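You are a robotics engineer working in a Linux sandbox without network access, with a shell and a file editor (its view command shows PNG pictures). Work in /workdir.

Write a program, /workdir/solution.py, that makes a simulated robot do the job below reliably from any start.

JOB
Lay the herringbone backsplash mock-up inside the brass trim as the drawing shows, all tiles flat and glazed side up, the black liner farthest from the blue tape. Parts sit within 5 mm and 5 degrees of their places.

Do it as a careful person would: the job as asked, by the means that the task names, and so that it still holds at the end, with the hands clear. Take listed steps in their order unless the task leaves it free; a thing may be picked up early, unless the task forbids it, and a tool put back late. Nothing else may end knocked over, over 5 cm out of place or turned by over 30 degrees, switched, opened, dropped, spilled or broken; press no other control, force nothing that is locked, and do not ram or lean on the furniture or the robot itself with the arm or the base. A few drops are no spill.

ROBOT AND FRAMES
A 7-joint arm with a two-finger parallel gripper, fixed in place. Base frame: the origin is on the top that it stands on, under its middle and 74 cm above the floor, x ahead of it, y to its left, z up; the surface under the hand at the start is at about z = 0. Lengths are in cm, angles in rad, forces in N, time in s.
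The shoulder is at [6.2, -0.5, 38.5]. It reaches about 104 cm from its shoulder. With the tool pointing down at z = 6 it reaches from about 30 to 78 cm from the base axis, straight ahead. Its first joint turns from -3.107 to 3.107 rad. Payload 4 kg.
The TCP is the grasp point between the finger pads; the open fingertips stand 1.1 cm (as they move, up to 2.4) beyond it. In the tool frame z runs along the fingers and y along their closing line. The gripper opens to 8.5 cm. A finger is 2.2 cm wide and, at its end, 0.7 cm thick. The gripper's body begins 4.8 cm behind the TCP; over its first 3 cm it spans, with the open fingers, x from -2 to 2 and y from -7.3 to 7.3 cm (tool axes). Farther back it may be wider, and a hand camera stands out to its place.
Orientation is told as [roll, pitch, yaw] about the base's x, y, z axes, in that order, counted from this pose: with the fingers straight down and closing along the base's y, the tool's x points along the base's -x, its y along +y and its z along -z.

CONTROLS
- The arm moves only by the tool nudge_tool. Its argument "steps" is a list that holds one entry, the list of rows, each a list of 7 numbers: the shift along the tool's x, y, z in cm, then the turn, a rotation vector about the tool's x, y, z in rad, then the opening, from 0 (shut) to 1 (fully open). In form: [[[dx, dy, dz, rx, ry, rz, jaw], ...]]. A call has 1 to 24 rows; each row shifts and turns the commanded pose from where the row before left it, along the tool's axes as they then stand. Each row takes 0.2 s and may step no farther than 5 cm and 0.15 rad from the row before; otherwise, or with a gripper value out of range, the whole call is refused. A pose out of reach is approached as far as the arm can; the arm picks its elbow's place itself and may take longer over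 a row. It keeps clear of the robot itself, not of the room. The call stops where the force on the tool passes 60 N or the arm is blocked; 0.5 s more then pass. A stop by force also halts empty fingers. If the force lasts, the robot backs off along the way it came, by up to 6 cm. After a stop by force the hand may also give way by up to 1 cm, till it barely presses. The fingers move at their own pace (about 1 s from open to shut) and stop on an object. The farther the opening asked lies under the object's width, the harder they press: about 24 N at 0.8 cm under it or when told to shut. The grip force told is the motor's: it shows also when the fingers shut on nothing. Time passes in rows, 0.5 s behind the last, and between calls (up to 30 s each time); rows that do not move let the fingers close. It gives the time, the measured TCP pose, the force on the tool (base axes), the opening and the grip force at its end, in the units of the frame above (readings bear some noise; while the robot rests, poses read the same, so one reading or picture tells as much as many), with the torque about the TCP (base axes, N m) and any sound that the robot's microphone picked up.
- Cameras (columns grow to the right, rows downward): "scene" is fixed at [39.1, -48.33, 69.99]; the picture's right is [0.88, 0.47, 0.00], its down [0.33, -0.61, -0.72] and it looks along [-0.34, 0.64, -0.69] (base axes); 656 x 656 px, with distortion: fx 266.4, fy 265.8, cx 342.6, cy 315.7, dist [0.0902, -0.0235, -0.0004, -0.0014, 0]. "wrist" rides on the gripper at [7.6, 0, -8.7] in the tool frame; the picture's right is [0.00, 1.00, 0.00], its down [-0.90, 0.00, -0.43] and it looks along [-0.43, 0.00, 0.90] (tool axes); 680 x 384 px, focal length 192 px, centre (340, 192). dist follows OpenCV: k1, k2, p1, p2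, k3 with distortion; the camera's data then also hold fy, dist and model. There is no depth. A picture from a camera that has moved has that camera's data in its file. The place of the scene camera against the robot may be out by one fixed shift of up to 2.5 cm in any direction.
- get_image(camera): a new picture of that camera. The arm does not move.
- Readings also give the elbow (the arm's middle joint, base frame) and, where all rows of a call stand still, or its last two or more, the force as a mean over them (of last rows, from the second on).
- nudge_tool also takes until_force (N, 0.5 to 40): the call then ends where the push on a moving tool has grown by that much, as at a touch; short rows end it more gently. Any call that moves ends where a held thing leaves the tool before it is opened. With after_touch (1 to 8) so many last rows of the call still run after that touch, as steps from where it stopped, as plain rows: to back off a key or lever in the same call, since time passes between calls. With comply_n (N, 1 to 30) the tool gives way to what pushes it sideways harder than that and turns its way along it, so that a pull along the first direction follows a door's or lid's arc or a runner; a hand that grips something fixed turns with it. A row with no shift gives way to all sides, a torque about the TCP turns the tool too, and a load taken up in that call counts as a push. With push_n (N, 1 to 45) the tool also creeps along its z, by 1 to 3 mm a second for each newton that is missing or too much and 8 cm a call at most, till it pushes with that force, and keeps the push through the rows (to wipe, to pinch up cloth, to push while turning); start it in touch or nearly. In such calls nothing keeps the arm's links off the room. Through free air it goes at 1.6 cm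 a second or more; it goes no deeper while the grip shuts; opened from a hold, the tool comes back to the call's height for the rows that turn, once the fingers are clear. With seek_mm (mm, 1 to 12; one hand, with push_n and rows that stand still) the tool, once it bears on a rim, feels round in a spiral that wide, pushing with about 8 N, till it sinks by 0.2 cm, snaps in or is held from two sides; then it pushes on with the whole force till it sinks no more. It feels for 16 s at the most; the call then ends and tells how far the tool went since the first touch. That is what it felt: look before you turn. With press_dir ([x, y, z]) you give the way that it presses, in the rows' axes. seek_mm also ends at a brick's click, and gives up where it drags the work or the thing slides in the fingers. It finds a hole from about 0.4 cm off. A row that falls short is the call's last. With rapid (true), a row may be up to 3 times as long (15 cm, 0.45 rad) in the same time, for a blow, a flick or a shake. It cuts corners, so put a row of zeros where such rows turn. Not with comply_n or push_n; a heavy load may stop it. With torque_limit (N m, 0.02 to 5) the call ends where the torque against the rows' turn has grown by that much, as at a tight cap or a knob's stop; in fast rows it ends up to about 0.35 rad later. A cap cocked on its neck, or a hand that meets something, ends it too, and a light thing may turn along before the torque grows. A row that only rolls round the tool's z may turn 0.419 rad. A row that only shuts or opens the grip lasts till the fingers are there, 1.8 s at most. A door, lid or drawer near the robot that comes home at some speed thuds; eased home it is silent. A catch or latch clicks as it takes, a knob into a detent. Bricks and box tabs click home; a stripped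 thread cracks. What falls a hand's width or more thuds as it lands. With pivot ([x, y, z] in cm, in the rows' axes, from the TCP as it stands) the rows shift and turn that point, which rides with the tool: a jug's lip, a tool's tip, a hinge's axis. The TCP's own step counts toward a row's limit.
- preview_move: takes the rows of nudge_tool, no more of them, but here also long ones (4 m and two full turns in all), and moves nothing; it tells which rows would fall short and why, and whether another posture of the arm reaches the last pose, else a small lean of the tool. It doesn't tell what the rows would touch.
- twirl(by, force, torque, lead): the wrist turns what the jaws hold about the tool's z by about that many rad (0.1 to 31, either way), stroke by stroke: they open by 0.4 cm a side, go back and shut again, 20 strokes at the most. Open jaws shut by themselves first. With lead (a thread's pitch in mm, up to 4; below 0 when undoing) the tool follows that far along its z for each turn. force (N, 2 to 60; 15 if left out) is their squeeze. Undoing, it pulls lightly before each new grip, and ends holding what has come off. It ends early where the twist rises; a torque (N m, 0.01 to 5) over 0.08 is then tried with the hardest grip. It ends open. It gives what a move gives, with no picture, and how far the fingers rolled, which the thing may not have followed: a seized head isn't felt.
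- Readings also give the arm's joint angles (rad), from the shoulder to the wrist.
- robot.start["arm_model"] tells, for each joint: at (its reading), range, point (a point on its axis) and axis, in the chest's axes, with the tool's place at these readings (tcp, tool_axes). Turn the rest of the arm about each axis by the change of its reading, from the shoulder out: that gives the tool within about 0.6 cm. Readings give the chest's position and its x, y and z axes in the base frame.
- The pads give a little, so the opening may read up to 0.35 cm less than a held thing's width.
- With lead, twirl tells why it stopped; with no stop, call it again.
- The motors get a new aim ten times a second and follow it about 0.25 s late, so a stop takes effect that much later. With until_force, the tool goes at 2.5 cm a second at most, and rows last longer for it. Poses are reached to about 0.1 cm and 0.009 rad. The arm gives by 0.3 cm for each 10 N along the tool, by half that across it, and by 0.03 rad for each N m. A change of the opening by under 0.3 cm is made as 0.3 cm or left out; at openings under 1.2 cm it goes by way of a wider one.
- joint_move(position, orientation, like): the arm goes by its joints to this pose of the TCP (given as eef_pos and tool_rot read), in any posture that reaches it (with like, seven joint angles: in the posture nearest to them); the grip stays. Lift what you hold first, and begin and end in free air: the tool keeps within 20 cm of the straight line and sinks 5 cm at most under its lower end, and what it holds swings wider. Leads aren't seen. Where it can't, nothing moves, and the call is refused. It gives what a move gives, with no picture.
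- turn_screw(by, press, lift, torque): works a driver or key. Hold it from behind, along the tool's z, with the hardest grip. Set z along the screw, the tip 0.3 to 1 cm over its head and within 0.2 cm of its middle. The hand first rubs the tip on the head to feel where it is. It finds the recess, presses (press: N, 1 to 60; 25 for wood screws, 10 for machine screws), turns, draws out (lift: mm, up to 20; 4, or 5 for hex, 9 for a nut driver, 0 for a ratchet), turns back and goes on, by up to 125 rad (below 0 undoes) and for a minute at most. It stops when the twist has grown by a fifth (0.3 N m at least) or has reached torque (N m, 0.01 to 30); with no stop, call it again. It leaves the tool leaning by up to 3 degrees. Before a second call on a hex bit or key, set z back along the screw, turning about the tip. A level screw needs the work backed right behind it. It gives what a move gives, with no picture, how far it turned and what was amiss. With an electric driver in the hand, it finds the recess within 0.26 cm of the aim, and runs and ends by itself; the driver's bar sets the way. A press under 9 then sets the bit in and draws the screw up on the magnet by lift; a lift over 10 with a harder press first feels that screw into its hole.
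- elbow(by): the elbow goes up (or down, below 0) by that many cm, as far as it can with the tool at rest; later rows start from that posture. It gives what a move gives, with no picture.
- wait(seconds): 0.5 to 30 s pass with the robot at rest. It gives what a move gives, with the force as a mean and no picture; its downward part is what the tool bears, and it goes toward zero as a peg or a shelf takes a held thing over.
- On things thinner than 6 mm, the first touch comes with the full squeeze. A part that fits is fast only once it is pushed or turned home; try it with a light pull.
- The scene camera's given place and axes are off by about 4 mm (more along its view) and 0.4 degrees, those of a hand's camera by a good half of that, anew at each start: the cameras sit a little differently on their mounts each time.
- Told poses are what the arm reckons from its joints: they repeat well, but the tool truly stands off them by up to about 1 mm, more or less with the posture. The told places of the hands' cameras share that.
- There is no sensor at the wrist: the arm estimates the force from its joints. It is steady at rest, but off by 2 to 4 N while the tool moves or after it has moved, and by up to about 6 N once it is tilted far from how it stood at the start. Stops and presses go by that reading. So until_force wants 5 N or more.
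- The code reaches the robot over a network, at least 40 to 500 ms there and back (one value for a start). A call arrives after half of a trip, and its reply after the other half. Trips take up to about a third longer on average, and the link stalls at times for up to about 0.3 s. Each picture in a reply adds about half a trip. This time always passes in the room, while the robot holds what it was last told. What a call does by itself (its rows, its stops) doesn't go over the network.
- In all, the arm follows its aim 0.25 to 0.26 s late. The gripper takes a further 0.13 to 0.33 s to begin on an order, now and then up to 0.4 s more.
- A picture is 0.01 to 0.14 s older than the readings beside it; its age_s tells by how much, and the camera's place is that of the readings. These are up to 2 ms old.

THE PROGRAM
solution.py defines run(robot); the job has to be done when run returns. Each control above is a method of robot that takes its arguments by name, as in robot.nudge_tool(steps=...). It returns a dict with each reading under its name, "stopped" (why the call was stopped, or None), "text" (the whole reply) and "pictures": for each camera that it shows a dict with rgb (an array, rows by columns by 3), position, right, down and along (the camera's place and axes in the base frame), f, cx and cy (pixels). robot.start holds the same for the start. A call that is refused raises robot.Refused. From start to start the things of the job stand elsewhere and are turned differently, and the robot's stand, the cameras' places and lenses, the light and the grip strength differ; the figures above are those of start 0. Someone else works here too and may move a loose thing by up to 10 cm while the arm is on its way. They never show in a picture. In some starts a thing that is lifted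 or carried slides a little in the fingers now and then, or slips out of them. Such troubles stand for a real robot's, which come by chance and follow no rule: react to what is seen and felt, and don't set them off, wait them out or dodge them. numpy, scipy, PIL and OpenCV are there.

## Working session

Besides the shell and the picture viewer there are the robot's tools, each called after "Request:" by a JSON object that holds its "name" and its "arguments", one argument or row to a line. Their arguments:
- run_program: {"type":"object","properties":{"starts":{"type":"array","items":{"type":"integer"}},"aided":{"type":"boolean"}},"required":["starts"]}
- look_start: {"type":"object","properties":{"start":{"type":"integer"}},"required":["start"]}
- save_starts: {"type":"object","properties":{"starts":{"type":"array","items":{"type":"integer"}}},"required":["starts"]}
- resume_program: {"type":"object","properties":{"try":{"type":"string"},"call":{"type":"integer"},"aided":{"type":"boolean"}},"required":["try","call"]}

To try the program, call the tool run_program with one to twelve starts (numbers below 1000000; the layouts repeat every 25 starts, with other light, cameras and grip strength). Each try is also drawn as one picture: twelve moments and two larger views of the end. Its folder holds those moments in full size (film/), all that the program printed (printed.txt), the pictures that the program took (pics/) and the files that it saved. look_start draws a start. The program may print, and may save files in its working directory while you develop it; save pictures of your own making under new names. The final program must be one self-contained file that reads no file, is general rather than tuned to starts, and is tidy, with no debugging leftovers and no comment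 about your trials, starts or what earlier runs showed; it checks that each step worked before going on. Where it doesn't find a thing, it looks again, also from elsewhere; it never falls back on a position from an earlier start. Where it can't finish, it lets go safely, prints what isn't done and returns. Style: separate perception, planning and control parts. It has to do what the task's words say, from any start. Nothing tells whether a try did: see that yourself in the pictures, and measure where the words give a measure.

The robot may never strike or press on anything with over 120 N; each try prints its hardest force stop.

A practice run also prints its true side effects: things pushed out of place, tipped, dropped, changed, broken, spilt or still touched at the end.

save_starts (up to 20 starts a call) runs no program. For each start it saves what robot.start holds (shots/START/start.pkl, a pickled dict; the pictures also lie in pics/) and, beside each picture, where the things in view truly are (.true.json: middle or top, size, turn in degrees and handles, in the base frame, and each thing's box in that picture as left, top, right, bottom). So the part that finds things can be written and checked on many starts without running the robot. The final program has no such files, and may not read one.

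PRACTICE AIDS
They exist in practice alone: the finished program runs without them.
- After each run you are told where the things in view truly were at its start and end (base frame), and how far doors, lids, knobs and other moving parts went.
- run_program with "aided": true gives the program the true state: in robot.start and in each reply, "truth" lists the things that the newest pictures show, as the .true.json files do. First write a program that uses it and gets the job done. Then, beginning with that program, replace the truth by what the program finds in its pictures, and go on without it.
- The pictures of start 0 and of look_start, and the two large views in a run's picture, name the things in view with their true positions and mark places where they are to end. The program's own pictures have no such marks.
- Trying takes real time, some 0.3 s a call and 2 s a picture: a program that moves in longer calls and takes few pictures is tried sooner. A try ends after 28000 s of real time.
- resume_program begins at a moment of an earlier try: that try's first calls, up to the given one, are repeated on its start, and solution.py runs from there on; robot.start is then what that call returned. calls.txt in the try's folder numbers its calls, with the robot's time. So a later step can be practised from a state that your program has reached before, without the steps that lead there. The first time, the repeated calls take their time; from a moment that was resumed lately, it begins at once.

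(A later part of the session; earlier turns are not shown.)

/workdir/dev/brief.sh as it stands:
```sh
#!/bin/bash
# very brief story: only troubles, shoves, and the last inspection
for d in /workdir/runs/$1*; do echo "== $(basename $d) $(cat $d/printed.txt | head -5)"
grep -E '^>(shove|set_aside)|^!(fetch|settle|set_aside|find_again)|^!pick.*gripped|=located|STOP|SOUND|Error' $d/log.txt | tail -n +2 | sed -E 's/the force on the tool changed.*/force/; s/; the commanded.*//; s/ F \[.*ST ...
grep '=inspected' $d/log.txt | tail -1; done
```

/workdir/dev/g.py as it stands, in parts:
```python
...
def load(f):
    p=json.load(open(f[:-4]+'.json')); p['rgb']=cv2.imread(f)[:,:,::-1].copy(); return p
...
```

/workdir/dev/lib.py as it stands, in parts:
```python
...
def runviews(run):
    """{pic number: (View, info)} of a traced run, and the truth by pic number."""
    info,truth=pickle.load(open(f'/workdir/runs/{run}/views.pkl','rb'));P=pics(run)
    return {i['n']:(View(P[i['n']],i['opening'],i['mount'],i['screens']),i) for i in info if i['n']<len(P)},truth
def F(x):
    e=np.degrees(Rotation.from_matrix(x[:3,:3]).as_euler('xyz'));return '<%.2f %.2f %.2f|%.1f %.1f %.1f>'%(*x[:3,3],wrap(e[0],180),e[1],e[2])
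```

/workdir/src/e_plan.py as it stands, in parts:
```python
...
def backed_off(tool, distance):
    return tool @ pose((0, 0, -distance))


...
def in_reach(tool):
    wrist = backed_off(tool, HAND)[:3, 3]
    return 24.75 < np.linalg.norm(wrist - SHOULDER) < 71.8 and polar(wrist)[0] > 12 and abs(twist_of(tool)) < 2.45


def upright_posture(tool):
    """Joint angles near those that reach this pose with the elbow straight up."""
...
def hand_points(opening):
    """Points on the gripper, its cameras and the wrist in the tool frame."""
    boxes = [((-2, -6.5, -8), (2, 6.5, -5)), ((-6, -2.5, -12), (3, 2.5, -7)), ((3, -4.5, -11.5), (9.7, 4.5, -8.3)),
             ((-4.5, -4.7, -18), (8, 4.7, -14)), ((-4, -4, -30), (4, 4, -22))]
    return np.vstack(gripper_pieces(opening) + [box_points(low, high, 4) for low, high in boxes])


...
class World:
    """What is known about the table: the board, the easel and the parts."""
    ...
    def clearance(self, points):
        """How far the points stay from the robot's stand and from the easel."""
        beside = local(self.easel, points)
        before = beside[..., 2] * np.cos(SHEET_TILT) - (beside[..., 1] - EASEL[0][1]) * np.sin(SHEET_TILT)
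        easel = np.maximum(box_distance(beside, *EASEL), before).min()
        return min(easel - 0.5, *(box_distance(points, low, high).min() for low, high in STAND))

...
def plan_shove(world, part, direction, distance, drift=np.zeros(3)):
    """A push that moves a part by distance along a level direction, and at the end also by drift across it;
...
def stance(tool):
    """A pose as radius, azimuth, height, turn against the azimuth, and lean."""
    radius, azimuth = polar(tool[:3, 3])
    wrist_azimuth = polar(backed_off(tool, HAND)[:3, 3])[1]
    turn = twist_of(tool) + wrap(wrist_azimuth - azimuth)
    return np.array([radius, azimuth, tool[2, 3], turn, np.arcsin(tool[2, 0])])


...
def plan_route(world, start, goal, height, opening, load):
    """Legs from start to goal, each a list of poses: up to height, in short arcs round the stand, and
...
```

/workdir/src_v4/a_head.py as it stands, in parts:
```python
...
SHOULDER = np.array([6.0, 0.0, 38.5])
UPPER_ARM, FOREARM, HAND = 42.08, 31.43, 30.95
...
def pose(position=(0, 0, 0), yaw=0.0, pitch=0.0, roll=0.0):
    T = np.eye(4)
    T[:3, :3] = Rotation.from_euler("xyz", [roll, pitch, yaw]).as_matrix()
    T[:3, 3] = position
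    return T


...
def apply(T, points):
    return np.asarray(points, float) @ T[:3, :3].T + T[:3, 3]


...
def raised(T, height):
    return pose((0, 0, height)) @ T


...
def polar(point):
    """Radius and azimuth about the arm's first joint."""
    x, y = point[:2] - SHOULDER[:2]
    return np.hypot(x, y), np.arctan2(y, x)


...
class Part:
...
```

```bash
cd /workdir; sed -n 301,580p src/f_ctrl.py; cat src/z_debug.py src/z_exp.py src/z_fault.py
```

```text
    def check_load(self):
        """Looks whether the held part has slid in the fingers; returns the board's pose in that view."""
        arm, view = self.arm, self.look()
        part = arm.load
        part.pose = view.tool @ arm.held
        sag = (0.02, 0.005, 0.002) if part.kind == "liner" else (0.25, 0.005, 0.04)
        seen, support = fit_part([view], part, (0.1, 0.02, *sag, 0.004), (12, 6, 3, 2))
        if np.abs(part.at(seen).points() - part.points()).max() > 0.2 and support > 0.3:
            part.pose, arm.held = seen, between(view.tool, seen)
        return register(view, self.world.board, self.world.parts)


class Tiler:
    """Does the job step by step and checks each step by sight or touch."""

    def __init__(self, robot):
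        self.arm = Arm(robot)
        self.scout = Scout(self.arm)
        self.world = None
        self.touched = False      # whether the hand has been at the laid parts since they were last inspected
        self.in_doubt = False     # whether something has gone wrong since then

    def feel(self, spot, heading):
        """Touches a spot with closed fingers; returns its height, or None if there is nothing near it."""
        arm, touch = self.arm, raised(tool_pose(spot, heading), fingertip(0))
        arm.travel(self.world, raised(touch, 1.5), 0)
        if arm.follow([raised(touch, 0.5)], step=0.2, until_force=6) and arm.follow(
                [raised(touch, -0.6)], step=0.08, until_force=6):
            return None
        return self.scout.look().tool[2, 3] - fingertip(0)

    def feel_board(self):
        board = self.world.board
        radius, azimuth = polar(board[:3, 3])
        felt = self.feel(around(max(radius, 27), azimuth, board[2, 3]), azimuth)
        board[2, 3] = np.clip(felt or BOARD_TOP, BOARD_TOP - 0.15, BOARD_TOP + 0.15)

    def feel_liner(self, liner):
        """Presses on the liner near both ends; returns whether it lies down on the board."""
        spots, heights = apply(liner.pose, [(-9, 0, 0), (9, 0, 0)]), []
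        for spot in spots:
            heights.append(self.feel(spot, plan_touch(self.world, spot)))
            if heights[-1] is None:
                liner.lost = True
                raise Setback("the liner is not where it was seen")
        liner.pose = pose((*liner.pose[:2, 3], np.mean(heights)), yaw_of(liner.pose), (heights[0] - heights[1]) / 18)
        return np.abs(np.array(heights) - self.world.board[2, 3] - SIZES["liner"][2]).max() < 0.15

    def reach_down(self, part, tool):
        """Lowers the fingers beside a part, stopping at a touch."""
        if not self.arm.follow([tool], until_force=9):
            self.world.blocked.append(tool)
            part.lost = True
            raise Setback("the fingers met something")

    def shove(self, part, shove):
        arm, path = self.arm, shove.path
        arm.travel(self.world, raised(path[0], 2.5), shove.opening)
        if self.world.off_board(part.pose[:3, 3]) < 0:
            path, self.touched = self.scout.arm_error() @ path, True
        start, *onward = path
        if shove.on_top:
            arm.follow([start], step=0.4, until_force=6)
            start = arm.aim
            arm.follow([start] * 4 + [pose(shove.way) @ start] * 2, step=0.25, push_n=10)
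            part.pose, arm.aim = pose(shove.way) @ part.pose, arm.measured
            arm.follow([backed_off(arm.aim, 6)])
            return
        self.reach_down(part, start)
        arm.follow(onward, step=0.5, until_force=16)
        direction = shove.way / np.linalg.norm(shove.way)
        short = max((onward[-1] - arm.aim)[:3, 3] @ direction, 0)
        part.pose = pose(shove.way - short * direction) @ part.pose
        away = pose(-0.4 * direction) @ arm.aim
        arm.follow([away, away, backed_off(away, 6)])

    def approach(self, part):
        """Brings the open fingers over a part, pushing it free first if need be; returns the grip."""
        arm, scout, world = self.arm, self.scout, self.world
        for _ in range(4):
            grip = plan_grip(world, part)
            if grip is None:
                if not scout.locate(part):
                    break
                freeing = None if plan_grip(world, part) else plan_freeing(world, part)
                if freeing:
                    self.shove(part, freeing)
                continue
            arm.travel(world, backed_off(grip.tool, 7), grip.opening)
            view = scout.look()
            if part not in scout.refresh(view, part.pose[:2, 3], 22):
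                scout.confirm(part, view)
            better = plan_grip(world, part)
            if better and is_near(grip.tool, better.tool, 3, 0.3):
                return better
        part.lost = True
        raise Setback("a part cannot be gripped")

    def pick(self, part):
        """Takes a part; returns whether it can be laid from this grip."""
        arm, scout = self.arm, self.scout
        grip = self.approach(part)
        on_part = between(part.pose, grip.tool)
        arm.follow([backed_off(grip.tool, 6), backed_off(grip.tool, 2)], opening=grip.opening)
        scout.confirm(part, scout.look())
        self.reach_down(part, part.pose @ on_part)
        scout.confirm(part, scout.look())
        arm.set_opening(max(SIZES[part.kind][1] - 1.5, 0))
        if not arm.grips(part):
            arm.set_opening(grip.opening)
            part.lost = True
            raise Setback("the grip missed")
        scout.take_up(part)
        return grip.final

    def let_go(self):
        arm = self.arm
        arm.load = None
        arm.set_opening(arm.opening + 0.8)
        arm.follow([backed_off(arm.aim, 2), backed_off(arm.aim, 6)])

    def set_aside(self):
        """Puts the held part down on a free spot of the table."""
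        arm, part = self.arm, self.arm.load
        target = plan_rest(self.world, part, arm.held, arm.aim)
        if target is None:
            raise Unfinished("there is no room to set a part down")
        arm.travel(self.world, arm.holding_at(raised(target, 2)))
        self.scout.check_load()
        arm.follow([arm.holding_at(raised(target, 0.05))], until_force=8)
        self.let_go()
        part.pose = target

    def lay(self, slot):
        """Brings the held part to its slot, or as near to it as the arm reaches."""
        arm, world, part = self.arm, self.world, self.arm.load
        place = plan_put_down(world, slot, part, arm.held)
        if place is None:
            raise Setback("the slot is out of reach with this grip")
        arm.travel(world, arm.holding_at(world.board @ plan_descent(world, part, arm.held, place)[0]))
        board = self.scout.check_load()
        over, beside, _, _ = plan_descent(world, part, arm.held, place)
        if not arm.follow([arm.holding_at(board @ step) for step in (over, beside)], step=0.5, until_force=10):
            raise Setback("something is in the way on the board")
        board = self.scout.check_load()
        _, _, across, down = plan_descent(world, part, arm.held, place)
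        arm.follow([arm.holding_at(board @ step) for step in across for _ in range(2)], step=0.3, until_force=15)
        arm.follow([arm.holding_at(board @ down)], step=0.2, until_force=10)
        self.let_go()
        slot.part, part.pose, self.touched = part, world.board @ place, True

    def push_home(self, slot):
        """Moves a tile until it lies right or no further move is possible."""
        world = self.world
        for attempt in range(5):
            good_enough = attempt > 1 and world.lies_right(slot) and not world.crowds(slot)
            shove = None if good_enough else plan_correction(world, slot, 0.06 * attempt)
            if shove is None:
                break
            self.shove(slot.part, shove)
            self.scout.measure(slot.part)

    def seat(self, slot):
        """Pushes the liner until it lies down on the board; returns whether it does."""
        for attempt in range(3):
            if self.feel_liner(slot.part):
                return True
            shove = plan_seating(self.world, slot) if attempt < 2 else None
            if shove is None:
                return False
            self.shove(slot.part, shove)
            self.scout.measure(slot.part)

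    def settle(self, slot):
        """Checks the part in a slot and brings it home. One that stays askew is taken up again."""
        world, part = self.world, slot.part
        self.scout.measure(part)
        if part.kind == "liner":
            right = self.seat(slot) and world.lies_right(slot)
        else:
            self.push_home(slot)
            right = world.lies_right(slot)
        if not right and can_be_taken(world, part):
            slot.part = None
            raise Setback("a part does not go home")
        slot.settled = True

    def find_again(self, part):
        """Finds a lost part, and counts it as laid if it lies by the next open slot."""
        world = self.world
        for slot in world.slots:
            if slot.part is part:
                slot.part, slot.settled = None, False
        slot = next(slot for slot in world.slots if not slot.part)
        if self.scout.locate(part) and slot.takes(part) and world.lies_near(slot, part):
            slot.part = part

    def fetch(self, slot):
        """Lays a loose part in a slot. One that is badly gripped or was only in the way stays in the hand."""
        part = plan_choice(self.world, slot)
        if part is None:
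            self.world.parts.append(Part(slot.place.kind, slot.place.colour, self.world.board @ slot.place.pose, lost=True))
            raise Setback("a part is missing")
        if self.pick(part) and slot.takes(part):
            self.lay(slot)

    def next_step(self):
        """Does what is most pressing; returns whether the job is done."""
        world = self.world
        lost = [part for part in world.parts if part.lost]
        astray = [part for part in world.loose if world.off_board(part.points(1)).min() < -0.3]
        slot = next((slot for slot in world.slots if not slot.settled), None)
        if self.arm.load:
            self.set_aside()
        elif lost:
            self.find_again(lost[0])
        elif astray:
            self.pick(max(astray, key=lambda part: part.top))
        elif self.in_doubt or (self.touched and slot is None):
            self.scout.inspect()
            self.touched = self.in_doubt = False
        elif slot is None:
            return True
        elif slot.part:
            self.settle(slot)
        else:
            self.fetch(slot)
        return False

    def prepare(self):
        """Takes in the scene, a second time if the arm is held up."""
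        for last in (False, True):
            try:
                self.world = self.scout.survey()
                return self.feel_board()
            except Setback:
                if last:
                    raise

    def run(self):
        self.prepare()
        best, idle, trouble = 0, 0, "a part does not lie right"
        while idle < PATIENCE:
            try:
                if self.next_step():
                    return
            except Setback as setback:
                trouble, self.in_doubt = str(setback), any(slot.part for slot in self.world.slots)
            done = sum(slot.settled for slot in self.world.slots)
            best, idle = max(best, done), 0 if done > best else idle + 1
        raise Unfinished(trouble)

    def leave(self):
        """Sets down what is in the fingers and takes the hand away, up from the work."""
        arm = self.arm
        if arm.load:
            try:
                self.set_aside()
            except (Setback, Unfinished):
                if arm.load:
                    arm.follow([raised(arm.aim, SIZES[arm.load.kind][2] - arm.load.top)], until_force=8)
                    self.let_go()
        arm.follow([backed_off(arm.aim, 3), raised(backed_off(arm.aim, 3), max(22 - arm.aim[2, 3], 0))])


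def run(robot):
    tiler = Tiler(robot)
    try:
        tiler.run()
    except (Unfinished, Setback, robot.Refused) as trouble:
        print(f"Not finished: {trouble}.")
    for slot in tiler.world.slots if tiler.world else []:
        if not (slot.part and tiler.world.lies_right(slot)):
            print(f"Not in place: {slot}.")
    tiler.leave()


# ---- development tracing (not part of the final build)
import time as _time, traceback as _tb, pickle as _pk
_LOG = []
_N = [0, 0]
def _f(x, d=0):
    if isinstance(x, np.ndarray) and x.shape == (4, 4):
        e = np.degrees(Rotation.from_matrix(x[:3, :3]).as_euler('xyz'))
        return '<%.2f %.2f %.2f|%.1f %.1f %.1f>' % (*x[:3, 3], wrap(e[0], 180), e[1], e[2])
    if isinstance(x, np.ndarray): return str(np.round(x, 2).tolist()) if x.size < 13 else 'arr'
    if isinstance(x, Part): return '%s-%s%s' % (x.colour, x.kind, _f(x.pose))
    if isinstance(x, Slot): return 'slot ' + _f(x.place)
    if isinstance(x, Grip): return 'grip%s o%.1f %s' % (_f(x.tool), x.opening, x.final)
    if isinstance(x, (float, np.floating)): return '%.2f' % x
    if isinstance(x, (list, tuple)): return '(' + ', '.join(_f(y) for y in x[:14]) + ')'
    if isinstance(x, (View, Tiler, World, Arm, Scout)): return ''
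    if isinstance(x, Shove): return '%s to %s o%.1f' % (_f(x.way), _f(x.path[-1]), x.opening)
    return str(x)[:80]
def note(*a):
    _LOG.append(' '.join(x if isinstance(x, str) else _f(x) for x in a))
def _trace(owner, name, after=None, args=True):
    fn = owner[name] if isinstance(owner, dict) else getattr(owner, name, None)
    if fn is None: return
    def w(*a, **k):
        if not isinstance(owner, dict): note('>' + name, *(a[1:] if args else ()))
        try: r = fn(*a, **k)
        except Exception as e:
            note('!' + name, repr(e)); raise
        if after: after(r, *a)
        return r
    if isinstance(owner, dict): owner[name] = w
    else: setattr(owner, name, w)
class _Robot:
    def __init__(s, r): s.r, s.start, s.Refused, s.truth = r, r.start, r.Refused, None
    def __getattr__(s, n):
        def w(**k):
            _N[0] += 1
            L = getattr(s.r, n)(**k)
            if n == 'get_image':
                _N[1] += 1; note('  #%d pic %d' % tuple(_N))
                if 'truth' in L: _TRUTH[_N[1]] = L['truth']
            elif 'eef_pos' in L:
                j = L['joint angles']
                note('  #%d %s t%.0f' % (_N[0], n[:5], L['t']), len(k['steps'][0]) if 'steps' in k else '', str(L['eef_pos']), 'F', np.array(L['force']).round(), 'o', L['opening'], 'j %.1f %.1f %.1f %.1f' % (j[2], j[4], j[5], j[6]), ('STOP ' + L['stopped'][:150]) if L['stopped'] else '', 'SOUND ' + str(L['sound']) if L.get('sound') else '')
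            return L
        return w
_TRUTH, _VIEWS, _BOARD = {}, [], []
_run = run
def run(robot):
    G = globals()
    for C in (Tiler, Scout):
        for n in vars(C).copy():
            if n[0] != '_' and callable(getattr(C, n)) and n not in _QUIET: _trace(C, n, _AFTER.get(n), n not in ('take_stock', 'refresh', 'read_drawing', 'look_from_above'))
    _trace(G, 'fit_part', lambda r, v, p, *a: a and note('   fit', between(p.pose, r[0]), r[1]))
    _trace(G, 'calibrate', lambda r, *a: note('=calibrate', r[0], vector_of(r[1]) * [1, 1, 1, 100, 100, 100], r[2]))
    _trace(G, 'register', lambda r, v, b, *a: note('=register', between(b, r)))
    lk = Scout.look
    def look(s):
        v = lk(s); _BOARD[:] = [(s.world.board, s.world.side, [(x.place.kind, x.place.colour, x.place.pose, x.drawn) for x in s.world.slots])] if s.world else []; _VIEWS.append(dict(n=_N[1], call=_N[0], opening=v.opening, mount=s.mount, held=s.arm.held, load=s.arm.load and s.arm.load.kind, board=s.world and s.world.board.copy(), parts=s.world and [(p.kind, p.colour, p.pose.copy()) for p in s.world.parts], grey=s.grey, screens=s.screens)); return v
    Scout.look = look
    t = _time.process_time()
    try: _run(_Robot(robot))
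    except Exception: print(_tb.format_exc()[-600:]); note(_tb.format_exc())
    if _BOARD: _pk.dump(_BOARD[0], open('world.pkl', 'wb'))
    note('cpu', _time.process_time() - t)
    open('log.txt', 'w').write('\n'.join(_LOG) + '\n'); _pk.dump((_VIEWS, _TRUTH), open('views.pkl', 'wb'))
_QUIET = ('next_step', 'on_board', 'fit', 'take_up', 'look', 'on_table', 'run', 'look_from', 'choose')
_AFTER = dict(take_stock=lambda r, s, *a: [note('=part', p) for p in s.world.parts],
              refresh=lambda r, s, *a: note('=seen', len(r)), approach=lambda r, s, p: note('=approach', p, r),
              pick=lambda r, s, *a: note('=held', s.arm.held), check_load=lambda r, s: note('=held', s.arm.held, 'on board', between(r, s.arm.load.pose)),
              fit=None, measure=lambda r, s, p: note('=measured', between(s.world.board, p.pose)), locate=lambda r, s, p: note('=located', r, p),
              inspect=lambda r, s: note('=inspected', ' '.join('%.2f,%.2f%s' % (*-s.world.misfit(x, x.part)[0], '' if x.settled else '!') for x in s.world.slots if x.part)), feel_board=lambda r, s: note('=board z', s.world.board[2, 3]))


# liner faults only: the tiles are laid as usual
_lay = Tiler.lay
_K = [0]
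def _faulty_lay(self, slot):
    arm, world, part = self.arm, self.world, self.arm.load
    if part.kind == 'liner' and not _K[0]:
        _K[0] = 1
        k = int(round(abs(world.board[1, 3]) / 5)) % 3
        shift = np.array([(0.4, 0, 0), (0, 0.35, 0), (0, 0.5, 0)][k])
        place = plan_put_down(world, slot, part, arm.held)
        note('FAULT ride', shift)
        target = world.board @ pose(shift) @ place
        arm.travel(world, arm.holding_at(raised(target, 2.2)))
        arm.follow([arm.holding_at(raised(target, 0.75))], step=0.3, until_force=8)
        self.let_go()
        slot.part, part.pose, self.touched = part, world.board @ place, True
        return
    return _lay(self, slot)
Tiler.lay = _faulty_lay


# ---- development fault injection (not part of the final build)
_lay = Tiler.lay
_RNG = []
def _faulty_lay(self, slot):
    arm, world, part = self.arm, self.world, self.arm.load
    if not _RNG: _RNG.append(np.random.default_rng(int(abs(arm.robot.start['pictures']['wrist']['rgb'].astype(int).sum()))))
    rng = _RNG[0]
    u = rng.random()
    first = not hasattr(slot, 'hit')
    if first and u < (0.8 if part.kind == 'liner' else 0.17):
        slot.hit = 1
        place = plan_put_down(world, slot, part, arm.held)
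        goal = stance(arm.holding_at(world.board @ place)); here = stance(arm.aim)
        t = rng.uniform(0.35, 0.95)
        mid = here + (goal - here) * t; mid[2] = 7.1 + 0.6 * (part.kind == 'liner')
        arm.travel(world, tool_at(mid))
        note('FAULT drop', between(world.board, part.pose))
        keep = arm.jaw
        arm.reading = arm.robot.nudge_tool(steps=[[[0, 0, 0, 0, 0, 0, min(1, (arm.opening + 0.7) / 8.5)]] * 3])
        arm.follow([arm.aim]); arm.follow([arm.aim])
    elif first and u > (0.8 if part.kind == 'liner' else 0.8):
        slot.hit = 1
        shift = np.array([(-0.55 * world.side, 0, 0), (0, -0.5, 0), (-0.4 * world.side, -0.4, 0)])[rng.integers(3)] if part.kind != 'liner' else np.array([0, rng.choice([-.5, .45]), 0])
        place = plan_put_down(world, slot, part, arm.held)
        note('FAULT ride', shift)
        target = world.board @ pose(shift) @ place @ pose(yaw=rng.normal() * 0.01)
        arm.travel(world, arm.holding_at(raised(target, 2.2)))
        arm.follow([arm.holding_at(raised(target, 1.0))], step=0.3, until_force=8)
        self.let_go()
        slot.part, part.pose, self.touched = part, world.board @ place, True
        return
    return _lay(self, slot)
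Tiler.lay = _faulty_lay
```

```bash
cd /workdir; dev/brief.sh 035 120 | cut -c1-2500
```

```text
== 035_start324 Not finished: a part is missing.
Not in place: the white long part at -5, +4 cm from the board's middle.
Not in place: the white long part at -10, -1 cm from the board's middle.
Not in place: the green square part at -10, +7 cm from the board's middle.
Not in place: the black liner part at +0, +10 cm from the board's middle.
shove green-square [-7.39, -0.47, 0.0];shove green-square [0.08, -0.45, 0.0];#74 nudge t155 7 [22.79, -0.02, 5.09] STOP row 7: force;shove white-long [-4.64, -0.34, 0.0];shove white-long [0.07, -0.28, 0.0];shove white-square [-5.49, -0.52, 0.0];shove white-square [0.07, -0.3, 0.0];shove green-long [-0.05, -0.17, 0.0];#352 joint t572  [32.3, -31.53, 7.05] STOP the held thing left the tool;!fetch ('a part slipped out of the fingers');=located True white-square<30.21 -33.38 1.20|0.0 0.0 55.2>;shove white-square [-0.04, -0.18, 0.0];#437 joint t708  [37.54, 13.62, 7.19] STOP the held thing left the tool;!fetch ('a part slipped out of the fingers');=located True white-long<37.80 14.44 3.25|-14.6 0.6 1.9>;!settle ('a part is not where it was put');=located False white-square<38.83 10.00 2.51|-1.4 0.6 -0.7>;!fetch ('a part is missing');=located False white-square<38.80 10.00 2.48|0.0 0.0 -90.1>;!fetch ('a part is missing');=located True white-square<38.75 10.05 2.64|0.3 -0.8 89.5>;!settle ('a part is not where it was put');=located True white-square<38.83 10.00 2.90|5.3 4.9 -0.1>;!settle ('a part is not where it was put');=located False white-square<38.91 10.03 2.85|1.6 9.1 0.1>;!fetch ('a part is missing');=located False white-square<38.80 10.00 2.48|0.0 0.0 -90.1>;!fetch ('a part is missing');=located True white-square<38.78 10.01 2.58|0.7 -0.4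 89.2>
=inspected 0.05,-0.17 0.05,-0.09 0.02,-0.12 0.00,-0.14 -0.14,-0.01 -0.16,-0.04! -0.04,-0.03 0.02,0.11 -0.01,-0.02! 0.70,1.58!
== 035_start403 
shove green-square [-5.57, -0.32, 0.0];shove green-square [0.03, -0.32, 0.0];#207 joint t342  [41.93, 45.42, 6.96] STOP the held thing left the tool;!fetch ('a part slipped out of the fingers');=located True green-long<43.13 47.18 1.20|-2.5 0.2 65.7>;shove green-long [-0.15, -0.05, 0.0];>set_aside;shove green-long [-0.18, -0.05, 0.0];=located True green-long<35.09 72.58 1.20|0.0 0.0 170.9>;shove green-long [-1.11, -6.91, 0.0];#384 joint t634  [38.59, 5.44, 7.09] STOP the held thing left the tool;!fetch ('a part slipped out of the fingers');=located True white-square<39.06 3.01 2.21|-15.2 -6.3 144.1>;>set_aside;#405 nudge t665 1 [44.17, -7.73, 2.63] STOP row 1: force;>set_aside;shove white-long [-0.02, -0.19, 0.0];>set_aside;#604 nudge t969 14 [42.65, 11.22, 5.84] STOP row 13: force;#610 nudge t978 14 [42.73, 29.22, 5.83] STOP row 9: force;shove black-liner [-0.49, 0.0, 0.0];!settle ('the liner is not where it was seen');=located True black-liner<42.42 20.03 3.25|0.0 0.0 89.5>
=inspected 0.08,-0.19 0.14,-0.13 0.05,-0.12 0.01,-0.14 -0.05,-0.11 -0.02,-0.12 0.10,-0.08 0.13,-0.07 0.09,-0.07 0.05,-0.08 -0.08,-0.07 -0.09,-0.00 -0.07,-0.12
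== 035_start410 
shove green-long [-3.38, 4.23, -0.0];shove green-long [0.34, 0.2, 0.0];shove white-square [-2.64, 2.93, -0.0];shove white-long [0.15, 0.11, 0.0];shove green-square [0.13, 0.1, 0.0];>set_aside;shove green-long [0.1, 0.18, -0.0];shove white-square [-0.12, 0.23, -0.0];#460 joint t647  [32.98, -19.1, 7.14] STOP the held thing left the tool;!fetch ('a part slipped out of the fingers');=located True green-long<22.04 -29.06 2.67|1.2 0.5 134.0>;=located True green-long<34.00 -18.15 2.80|-7.0 0.8 136.6>;shove green-long [5.09, -4.81, 0.0];=located False green-long<39.25 -22.62 2.84|-6.9 1.3 141.0>;=located True green-long<39.61 -21.95 2.12|8.5 0.6 143.5>;>set_aside;#620 nudge t924 14 [32.74, -27.35, 5.83] STOP row 9: force;#626 nudge t933 14 [19.89, -39.96, 5.83] STOP row 8: force;shove black-liner [-0.29, 0.29, 0.0];#644 nudge t956 6 [32.86, -26.89, 5.82] STOP row 6: force;#650 nudge t966 14 [20.15, -39.55, 5.81] STOP row 13: force;shove black-liner [-0.14, 0.14, 0.0];#669 nudge t990 14 [32.91, -26.89, 5.83] STOP row 9: force;#675 nudge t999 14 [20.11, -39.59, 5.85] STOP row 8: force;!settle ('a part does not go home');>set_aside;#736 nudge t1110 14 [33.28, -26.54, 5.65] STOP row 11: force;#742 nudge t1119 14 [20.44, -39.14, 5.65] STOP row 10: force
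=inspected -0.15,-0.20 -0.10,-0.16 -0.17,-0.13 -0.12,-0.16 -0.08,-0.13 -0.06,-0.15 -0.13,-0.10 -0.12,-0.14 -0.06,-0.10 0.11,-0.12 0.03,-0.10 0.10,-0.09 -0.01,-0.13
== 035_start415 Not finished: the arm did not get through.
Not in place: the white square part at -0, -9 cm from the board's middle.
Not in place: the green long part at -8, -9 cm from the board's middle.
Not in place: the green long part at -3, -3 cm from the board's middle.
Not in place: the green long part at +3, +2 cm from the board's middle.
shove green-square [-5.53, -0.5, 0.0];shove green-square [0.08, -0.32, 0.0];shove white-long [-4.56, -0.47, 0.0];shove white-long [0.1, -0.4, 0.0];!settle ('the arm did not get through');shove white-long [0.11, -0.36, 0.0];!settle ('the arm did not get through');shove white-long [0.09, -0.34, 0.0];!settle ('the arm did not get through');shove white-long [0.09, -0.35, 0.0];!settle ('the arm did not get through');shove white-long [0.09, -0.34, 0.0];!settle ('the arm did not get through');shove white-long [0.11, -0.37, 0.0];!settle ('the arm did not get through');shove white-long [0.1, -0.35, 0.0];!settle ('the arm did not get through');shove white-long [0.11, -0.36, 0.0];!settle ('the arm did not get through');shove white-long [0.11, -0.36, 0.0];!settle ('the arm did not get through');shove white-long [0.11, -0.37, 0.0];!settle ('the arm did not get through');shove white-long [0.11, -0.36, 0.0];!settle ('the arm did not get through');shove white-long [0.1, -0.35, 0.0];!settle ('the arm did not get through');shove white-long [0.11, -0.37, 0.0];!settle ('the arm did not get through');shove white-long [0.09, -0.35, 0.0];!settle ('the arm did not get through');shove white-long [0.11, -0.36, 0.0];!settle ('the arm did not get through');shove white-long [0.11, -0.37, 0.0];!settle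 ('the arm did not get through')
=inspected 0.06,-0.04 0.02,0.01 -0.32,-0.11!
```

```bash
cd /workdir; grep -n "did not get through" runs/035_start415/log.txt | head -3; n=$(grep -n "did not get through" runs/035_start415/log.txt | head -1 | cut -d: -f1); sed -n "$((n-45)),$((n+25))p" runs/035_start415/log.txt | cut -c1-230; grep -n -i "refus" runs/035_start415/calls.txt | head -3
```

```text
307:!shove Setback('the arm did not get through')
308:!push_home Setback('the arm did not get through')
309:!settle Setback('the arm did not get through')
  #128 nudge t214 4 [30.52, -4.76, 4.64] F [-1.0, -0.0, -2.0] o 5.11 j 0.0 0.1 -0.2 0.1  
  #129 nudge t215 1 [30.49, -4.73, 4.63] F [-1.0, -0.0, -2.0] o 5.11 j 0.0 0.1 -0.2 0.1  
>let_go
  #130 nudge t216 1 [30.5, -4.74, 4.63] F [-1.0, 0.0, -1.0] o 5.95 j 0.0 0.1 -0.2 0.1  
  #131 nudge t218 3 [30.48, -4.69, 10.69] F [-1.0, -0.0, -2.0] o 5.95 j 0.0 0.1 0.0 0.1  
>settle slot white-long<5.17 -6.00 1.20|0.0 0.0 90.0>
>measure white-long<30.47 -4.70 2.47|0.0 0.0 0.0>
  #132 nudge t220 2 [30.49, -4.69, 10.67] F [-1.0, -0.0, -2.0] o 8.50 j 0.0 0.1 0.0 0.1  
  #133 joint t221  [29.51, -8.15, 11.51] F [-1.0, 0.0, -2.0] o 8.50 j -0.0 0.1 0.1 0.2  
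  #134 pic 39
=register <0.02 -0.05 0.00|0.0 0.0 0.0>
  #135 nudge t222 2 [29.5, -8.15, 11.51] F [-1.0, 0.0, -2.0] o 8.50 j -0.0 0.1 0.1 0.2  
  #136 joint t228  [30.44, -5.68, 11.49] F [1.0, 0.0, -2.0] o 8.50 j -0.0 0.2 0.1 1.6  
  #137 pic 40
=register <0.10 0.04 0.00|0.0 0.0 -0.0>
   fit <0.07 0.04 0.02|1.5 0.2 -0.1> 0.95
   fit <-0.01 0.03 0.00|0.0 0.0 -0.0> 0.90
=measured <4.71 -1.44 1.20|0.0 0.0 89.9>
>push_home slot white-long<5.17 -6.00 1.20|0.0 0.0 90.0>
>shove white-long<30.53 -4.63 2.47|0.0 0.0 -0.1> [-4.56, -0.47, 0.0] to <32.22 -5.10 3.85|0.0 0.0 0.0> o1.9
  #138 nudge t231 2 [30.44, -5.69, 11.49] F [1.0, 0.0, -2.0] o 1.93 j -0.0 0.2 0.1 1.6  
  #139 joint t236  [37.3, -4.63, 9.53] F [-1.0, -2.0, -1.0] o 1.93 j 0.0 -0.0 0.2 0.2  
  #140 nudge t237 2 [37.28, -4.64, 6.36] F [0.0, 0.0, -1.0] o 1.93 j 0.0 -0.0 0.1 0.2  
>arm_error
  #141 pic 41
=register <0.05 -0.14 0.00|0.0 0.0 0.0>
>reach_down white-long<30.53 -4.63 2.47|0.0 0.0 -0.1> <37.15 -4.67 3.85|0.0 0.0 0.0>
  #142 nudge t239 1 [37.14, -4.62, 3.86] F [-0.0, -2.0, -1.0] o 1.93 j 0.0 -0.0 -0.0 0.2  
  #143 nudge t242 12 [32.17, -5.1, 3.9] F [3.0, 1.0, 0.0] o 1.96 j -0.0 -0.0 -0.2 0.2  
  #144 nudge t244 4 [32.49, -5.06, 9.9] F [0.0, -2.0, -1.0] o 1.93 j 0.0 -0.0 0.1 0.2  
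>measure white-long<25.97 -5.10 2.47|0.0 0.0 -0.1>
  #145 nudge t246 2 [32.5, -5.06, 9.86] F [0.0, -2.0, -2.0] o 8.50 j 0.0 -0.0 0.1 0.2  
  #146 joint t250  [30.2, -10.74, 11.52] F [0.0, -0.0, -1.0] o 8.50 j -0.0 0.1 0.1 1.1  
  #147 pic 42
=register <0.06 -0.07 0.00|0.0 0.0 0.1>
  #148 nudge t251 2 [30.2, -10.73, 11.51] F [0.0, -0.0, -1.0] o 8.50 j -0.0 0.1 0.1 1.1  
  #149 joint t254  [24.97, -17.07, 11.54] F [-0.0, -0.0, -2.0] o 8.50 j -0.0 0.1 0.1 0.6  
  #150 pic 43
=register <-0.10 -0.08 0.00|0.0 0.0 0.0>
   fit <-0.15 0.36 -0.04|-0.3 -0.2 -0.2> 0.79
   fit <0.04 -0.02 0.00|0.0 0.0 0.2> 0.78
=measured <4.84 -6.11 1.20|0.0 0.0 89.8>
>shove white-long<25.85 -4.76 2.47|0.0 0.0 -0.2> [0.1, -0.4, 0.0] to <25.95 -1.96 3.66|0.0 -25.8 90.0> o6.0
  #151 nudge t256 2 [24.97, -17.06, 11.53] F [-0.0, -0.0, -2.0] o 6.05 j -0.0 0.1 0.1 0.6  
  #153 nudge t257 6 [25.9, -15.04, 11.29] F [0.0, -1.0, -0.0] o 6.05 j -0.1 0.2 0.0 0.7  
!shove Setback('the arm did not get through')
!push_home Setback('the arm did not get through')
!settle Setback('the arm did not get through')
>inspect
>look_at_board (2.20, 0.75, -0.75, -2.20)
  #154 nudge t258 2 [25.97, -15.07, 11.29] F [0.0, -1.0, 0.0] o 8.50 j -0.1 0.2 -0.0 0.7  
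  #155 joint t264  [34.07, 0.11, 17.03] F [-1.0, 0.0, -2.0] o 8.50 j -0.1 0.1 0.4 2.1  
  #156 pic 44
  #157 nudge t265 2 [34.05, 0.09, 17.01] F [-1.0, 0.0, -2.0] o 8.50 j -0.1 0.1 0.4 2.1  
  #158 joint t270  [34.0, 0.08, 17.01] F [1.0, -0.0, -1.0] o 8.50 j -0.0 0.0 0.4 0.7  
  #159 pic 45
  #160 nudge t271 2 [33.99, 0.08, 17.01] F [1.0, -0.0, -1.0] o 8.50 j -0.0 0.0 0.4 0.7  
  #161 joint t276  [34.01, 0.08, 16.96] F [-1.0, 0.0, -2.0] o 8.50 j 0.0 -0.0 0.4 -0.7  
  #162 pic 46
  #163 nudge t278 2 [34.01, 0.08, 16.96] F [-1.0, 0.0, -1.0] o 8.50 j 0.0 -0.0 0.4 -0.7  
  #164 joint t283  [34.02, 0.13, 17.08] F [-1.0, -0.0, -1.0] o 8.50 j 0.1 -0.1 0.4 -2.1  
  #165 pic 47
=register <0.01 -0.00 0.00|0.0 0.0 0.0>
=register <-0.02 -0.01 0.00|0.0 0.0 -0.0>
=register <0.04 -0.01 0.00|0.0 0.0 0.0>
=register <0.02 -0.01 0.00|0.0 0.0 0.0>
   fit <0.02 0.04 0.04|1.2 2.7 -0.3> 0.95
   fit <-0.02 -0.02 0.00|0.0 0.0 0.2> 0.93
   fit <0.05 0.04 0.43|9.7 0.0 -0.2> 0.85
   fit <-0.02 0.02 0.00|0.0 0.0 -0.0> 0.78
   fit <0.01 0.01 0.18|1.4 -1.0 -0.0> 0.85
```

```bash
cd /workdir; sed -n 148,156p runs/035_start415/calls.txt | cut -c1-400; cat dev/sim.py | head -80; cat dev/lib.py; cat dev/mk.py
```

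```text
148 251.2 s nudge_tool
149 253.6 s joint_move
150 253.7 s get_image
151 255.6 s nudge_tool
152 257.3 s nudge_tool
153 258.5 s nudge_tool
154 263.6 s joint_move
155 263.8 s get_image
156 265.0 s nudge_tool
# planner-level simulation of the whole job: sim.py real | sim.py first last
from lib import *
L=pickle.load(open('layouts.pkl','rb'))
def real(s):
    l=L[s];W=World(l['board'],l['sheet'],l['pattern']);W.parts=[Part(k,c,T.copy()) for k,c,T in l['parts']];return W
def synth(seed):
    rng=np.random.default_rng(seed);keys=sorted(L);l=L[keys[seed%len(keys)]];o=L[keys[rng.integers(len(keys))]]
    W=World(l['board'],l['board']@between(o['board'],o['sheet']),l['pattern'])
    side=np.sign(np.mean([local(l['board'],T[:3,3])[0] for k,c,T in l['parts'] if c=='green']))
    for kind,colour in [('liner','black')]+[k for k,n in STOCK.items() if k[0]!='liner' for _ in range(n)]:
        for _ in range(5000):
            sg=-side if colour=='white' else side
            x=rng.uniform(16,22) if kind=='liner' else rng.uniform(17,57) if rng.random()>.25 else rng.uniform(17,21)
            yaw=np.pi/2+rng.normal()*.12 if kind=='liner' or x<21 else rng.uniform(0,6.3)
            T=W.board@pose((sg*x,rng.uniform(-8,8) if kind=='liner' else rng.uniform(-23,18),0),yaw);T[2,3]=SIZES[kind][2]
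            p=Part(kind,colour,T);P=p.points(.4)
            if W.off_board(P).min()>0.02 and W.clearance(P)>1 and 11<polar(T[:3,3])[0]<78 and all(q.distance(P).min()>1.5 for q in W.parts): W.parts.append(p);break
    return W
def simulate(W):
    W.on_top=np.vstack([W.on_top]+[p.points() for p in W.parts]);o=[]
    for sl in W.slots:
        for step in range(8):
            parts=[p for p in W.loose if sl.takes(p)]
            p=plan_choice(W,sl)
            g=plan_grip(W,p);name='%s(%.0f,%.0f)'%(p.kind[:2],*local(W.board,p.pose[:3,3])[:2])
            if g is None:
                f=plan_freeing(W,p)
                if f is None: return False,o+['STUCK '+name]
                p.pose=pose(f.way)@p.pose;o.append("%s %s %.0f"%("drag" if f.on_top else "free",name,np.linalg.norm(f.way)));continue
            held=between(g.tool,p.pose)
            if not g.final or not sl.takes(p):
                r=plan_rest(W,p,held,g.tool)
                if r is None: return False,o+['NOREST '+name]
                p.pose=r;o.append(('aside ' if sl.takes(p) else 'clear ')+name);continue
            pl=plan_put_down(W,sl,p,held)
            if pl is None: return False,o+['NOPUT '+name]
            p.pose=W.board@pl;sl.part=p
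            if pl[1,3]-sl.place.pose[1,3]>.1 and plan_correction(W,sl,0) is None: return False,o+['NOSHOVE '+name]
            p.pose=W.board@sl.place.pose;break
        else: return False,o+['LOOP']
    return True,o
if __name__=='__main__':
    a=sys.argv[1:]
    for s in (sorted(L) if a[0]=='real' else range(int(a[1]),int(a[2])) if a[0]=='range' else map(int,a)):
        t=time.time();W=real(s) if a[0]=='real' else synth(s);ok,o=simulate(W);print(s,ok,'%.0fs'%(time.time()-t),o,flush=True)
import glob,sys,time
from g import *
for _f in sorted(glob.glob('/workdir/src/[a-y]_*.py')): exec(compile(open(_f).read(),_f,'exec'))
S12=[101,102,103,105,106,110,113,114,117,119,122,124]
def survey(s): return [View(p,8.5) for p in pics(f'009_start{s}')[1:]]
def outline(T,size): return apply(T,np.array([(1,1,0),(1,-1,0),(-1,-1,0),(-1,1,0)])*np.r_[size[0]/2,size[1]/2,0])
def draw(v,items,scale=1):
    im=cv2.resize(v.rgb,None,fx=scale,fy=scale,interpolation=cv2.INTER_CUBIC).clip(0,255).astype(np.uint8)
    for T,size,col in items:
        P=outline(T,size)
        if (local(v.camera,P)[:,2]>1).all(): cv2.polylines(im,[(((v.project(P)+.5)*scale-.5)*16).round().astype(np.int32)],True,col,1,cv2.LINE_AA,4)
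    return im
def grid(ims,n):
    while len(ims)%n: ims=ims+[ims[0]*0]
    return np.vstack([np.hstack(ims[i:i+n]) for i in range(0,len(ims),n)])
def runviews(run):
    """{pic number: (View, info)} of a traced run, and the truth by pic number."""
    info,truth=pickle.load(open(f'/workdir/runs/{run}/views.pkl','rb'));P=pics(run)
    return {i['n']:(View(P[i['n']],i['opening'],i['mount'],i['screens']),i) for i in info if i['n']<len(P)},truth
def F(x):
    e=np.degrees(Rotation.from_matrix(x[:3,:3]).as_euler('xyz'));return '<%.2f %.2f %.2f|%.1f %.1f %.1f>'%(*x[:3,3],wrap(e[0],180),e[1],e[2])
import glob,sys
F=sorted(glob.glob('/workdir/src/[a-y]_*.py'))+([] if 'final' in sys.argv else ['/workdir/src/z_%s.py'%a for a in sys.argv[1:]]+['/workdir/src/z_debug.py'])
s=''.join(open(f).read() for f in F);compile(s,'solution.py','exec');open('/workdir/solution.py','w').write(s);print(len(s.splitlines()),'lines')
```

```bash
cd /workdir/dev; cat > t30.py <<'E'
from lib import *
info,_=pickle.load(open('/workdir/runs/035_start415/views.pkl','rb'))
i=[x for x in info if x['n']==43][0]
L=pickle.load(open('layouts.pkl','rb'));l=L[415%25]
W=World(i['board'],l['sheet'],l['pattern']);W.parts=[Part(*p) for p in i['parts']]
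V,_=runviews('035_start415')
start=V[43][0].tool
part=min(W.parts,key=lambda p:np.linalg.norm(p.pose[:2,3]-(25.85,-4.76)))
print(F(part.pose))
ax=W.board[:3,:2]
sh=plan_shove(W,part,-ax[:,0]*np.sign(ax[1,0]),0.36)
print([F(p) for p in sh.path])
goal=raised(sh.path[0],2.5)
legs=plan_route(W,start,goal,9.5,8.5,np.zeros((0,3)))
for leg in legs:
    print('leg')
    for t in leg:
        w=backed_off(t,HAND)[:3,3]
        print('  ',F(t),np.round(stance(t),2),in_reach(t),'%.1f %.1f'%(np.linalg.norm(w-SHOULDER),polar(w)[0]),'%.2f'%W.clearance(apply(t,hand_points(6))),np.round(upright_posture(t),2))
E
python3 t30.py
```

```text
<25.97 -5.10 2.47|0.0 0.0 -0.1>
['<25.97 -1.39 3.66|0.0 -25.8 90.0>', '<25.97 -1.90 3.66|0.0 -25.8 90.0>', '<25.97 -2.26 3.66|0.0 -25.8 90.0>']
leg
   <24.93 -16.99 11.56|0.0 0.2 -0.0> [25.44 -0.73 11.56  0.73 -0.  ] True 25.8 25.5 10.88 [-0.73  0.57  0.    2.48  0.    0.09  0.73]
   <24.93 -16.99 11.56|0.0 0.2 -0.0> [25.44 -0.73 11.56  0.73 -0.  ] True 25.8 25.5 10.88 [-0.73  0.57  0.    2.48  0.    0.09  0.73]
leg
   <25.49 -15.64 11.38|0.0 -2.0 7.5> [24.99 -0.68 11.38  0.81  0.03] False 24.6 24.3 10.51 [-0.71  0.58  0.    2.52  0.    0.02  0.84]
   <25.95 -14.28 11.21|0.0 -4.1 15.0> [24.53 -0.62 11.21  0.88  0.07] False 23.5 23.2 10.18 [-0.7   0.59  0.    2.56  0.   -0.05  0.96]
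   <26.33 -12.91 11.04|0.0 -6.3 22.5> [24.08 -0.57 11.04  0.96  0.11] False 22.5 22.3 9.68 [-0.69  0.6   0.    2.59  0.   -0.1   1.08]
   <26.61 -11.55 10.87|0.0 -8.5 30.0> [23.63 -0.51 10.87  1.03  0.15] False 21.9 21.7 9.33 [-0.69  0.62  0.    2.61  0.   -0.14  1.22]
   <26.81 -10.20 10.70|0.0 -10.6 37.5> [23.18 -0.46 10.7   1.11  0.19] False 21.4 21.3 9.20 [-0.7   0.64  0.    2.62  0.   -0.16  1.35]
   <26.93 -8.86 10.53|0.0 -12.8 45.0> [22.73 -0.4  10.53  1.19  0.22] False 21.2 21.1 8.90 [-0.71  0.66  0.    2.63  0.   -0.16  1.49]
leg
   <26.96 -7.54 10.36|0.0 -15.0 52.5> [22.27 -0.35 10.36  1.26  0.26] False 21.3 21.3 8.55 [-0.71  0.68  0.    2.63  0.   -0.15  1.63]
   <26.91 -6.25 10.19|0.0 -17.1 60.0> [21.82 -0.29 10.19  1.34  0.3 ] False 21.7 21.6 8.30 [-0.71  0.7   0.    2.62  0.   -0.12  1.76]
   <26.78 -4.98 10.01|0.0 -19.3 67.5> [21.37 -0.24 10.01  1.41  0.34] False 22.2 22.2 8.03 [-0.71  0.72  0.    2.6   0.   -0.07  1.89]
   <26.58 -3.74 9.84|0.0 -21.5 75.0> [20.92 -0.18  9.84  1.49  0.37] False 23.0 23.0 7.81 [-0.69  0.74  0.    2.57  0.   -0.01  2.  ]
   <26.31 -2.55 9.67|0.0 -23.6 82.5> [20.47 -0.12  9.67  1.56  0.41] False 23.9 23.9 7.68 [-0.67  0.76  0.    2.55  0.    0.06  2.11]
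   <25.97 -1.39 9.50|0.0 -25.8 90.0> [20.01 -0.07  9.5   1.64  0.45] True 24.9 24.9 7.64 [-0.64  0.78  0.    2.51  0.    0.13  2.21]
leg
   <25.97 -1.39 8.36|0.0 -25.8 90.0> [20.01 -0.07  8.36  1.64  0.45] True 25.0 24.9 7.25 [-0.64  0.82  0.    2.51  0.    0.09  2.21]
   <25.97 -1.39 6.16|0.0 -25.8 90.0> [20.01 -0.07  6.16  1.64  0.45] True 25.3 24.9 6.97 [-0.64  0.91  0.    2.5   0.    0.01  2.21]
```

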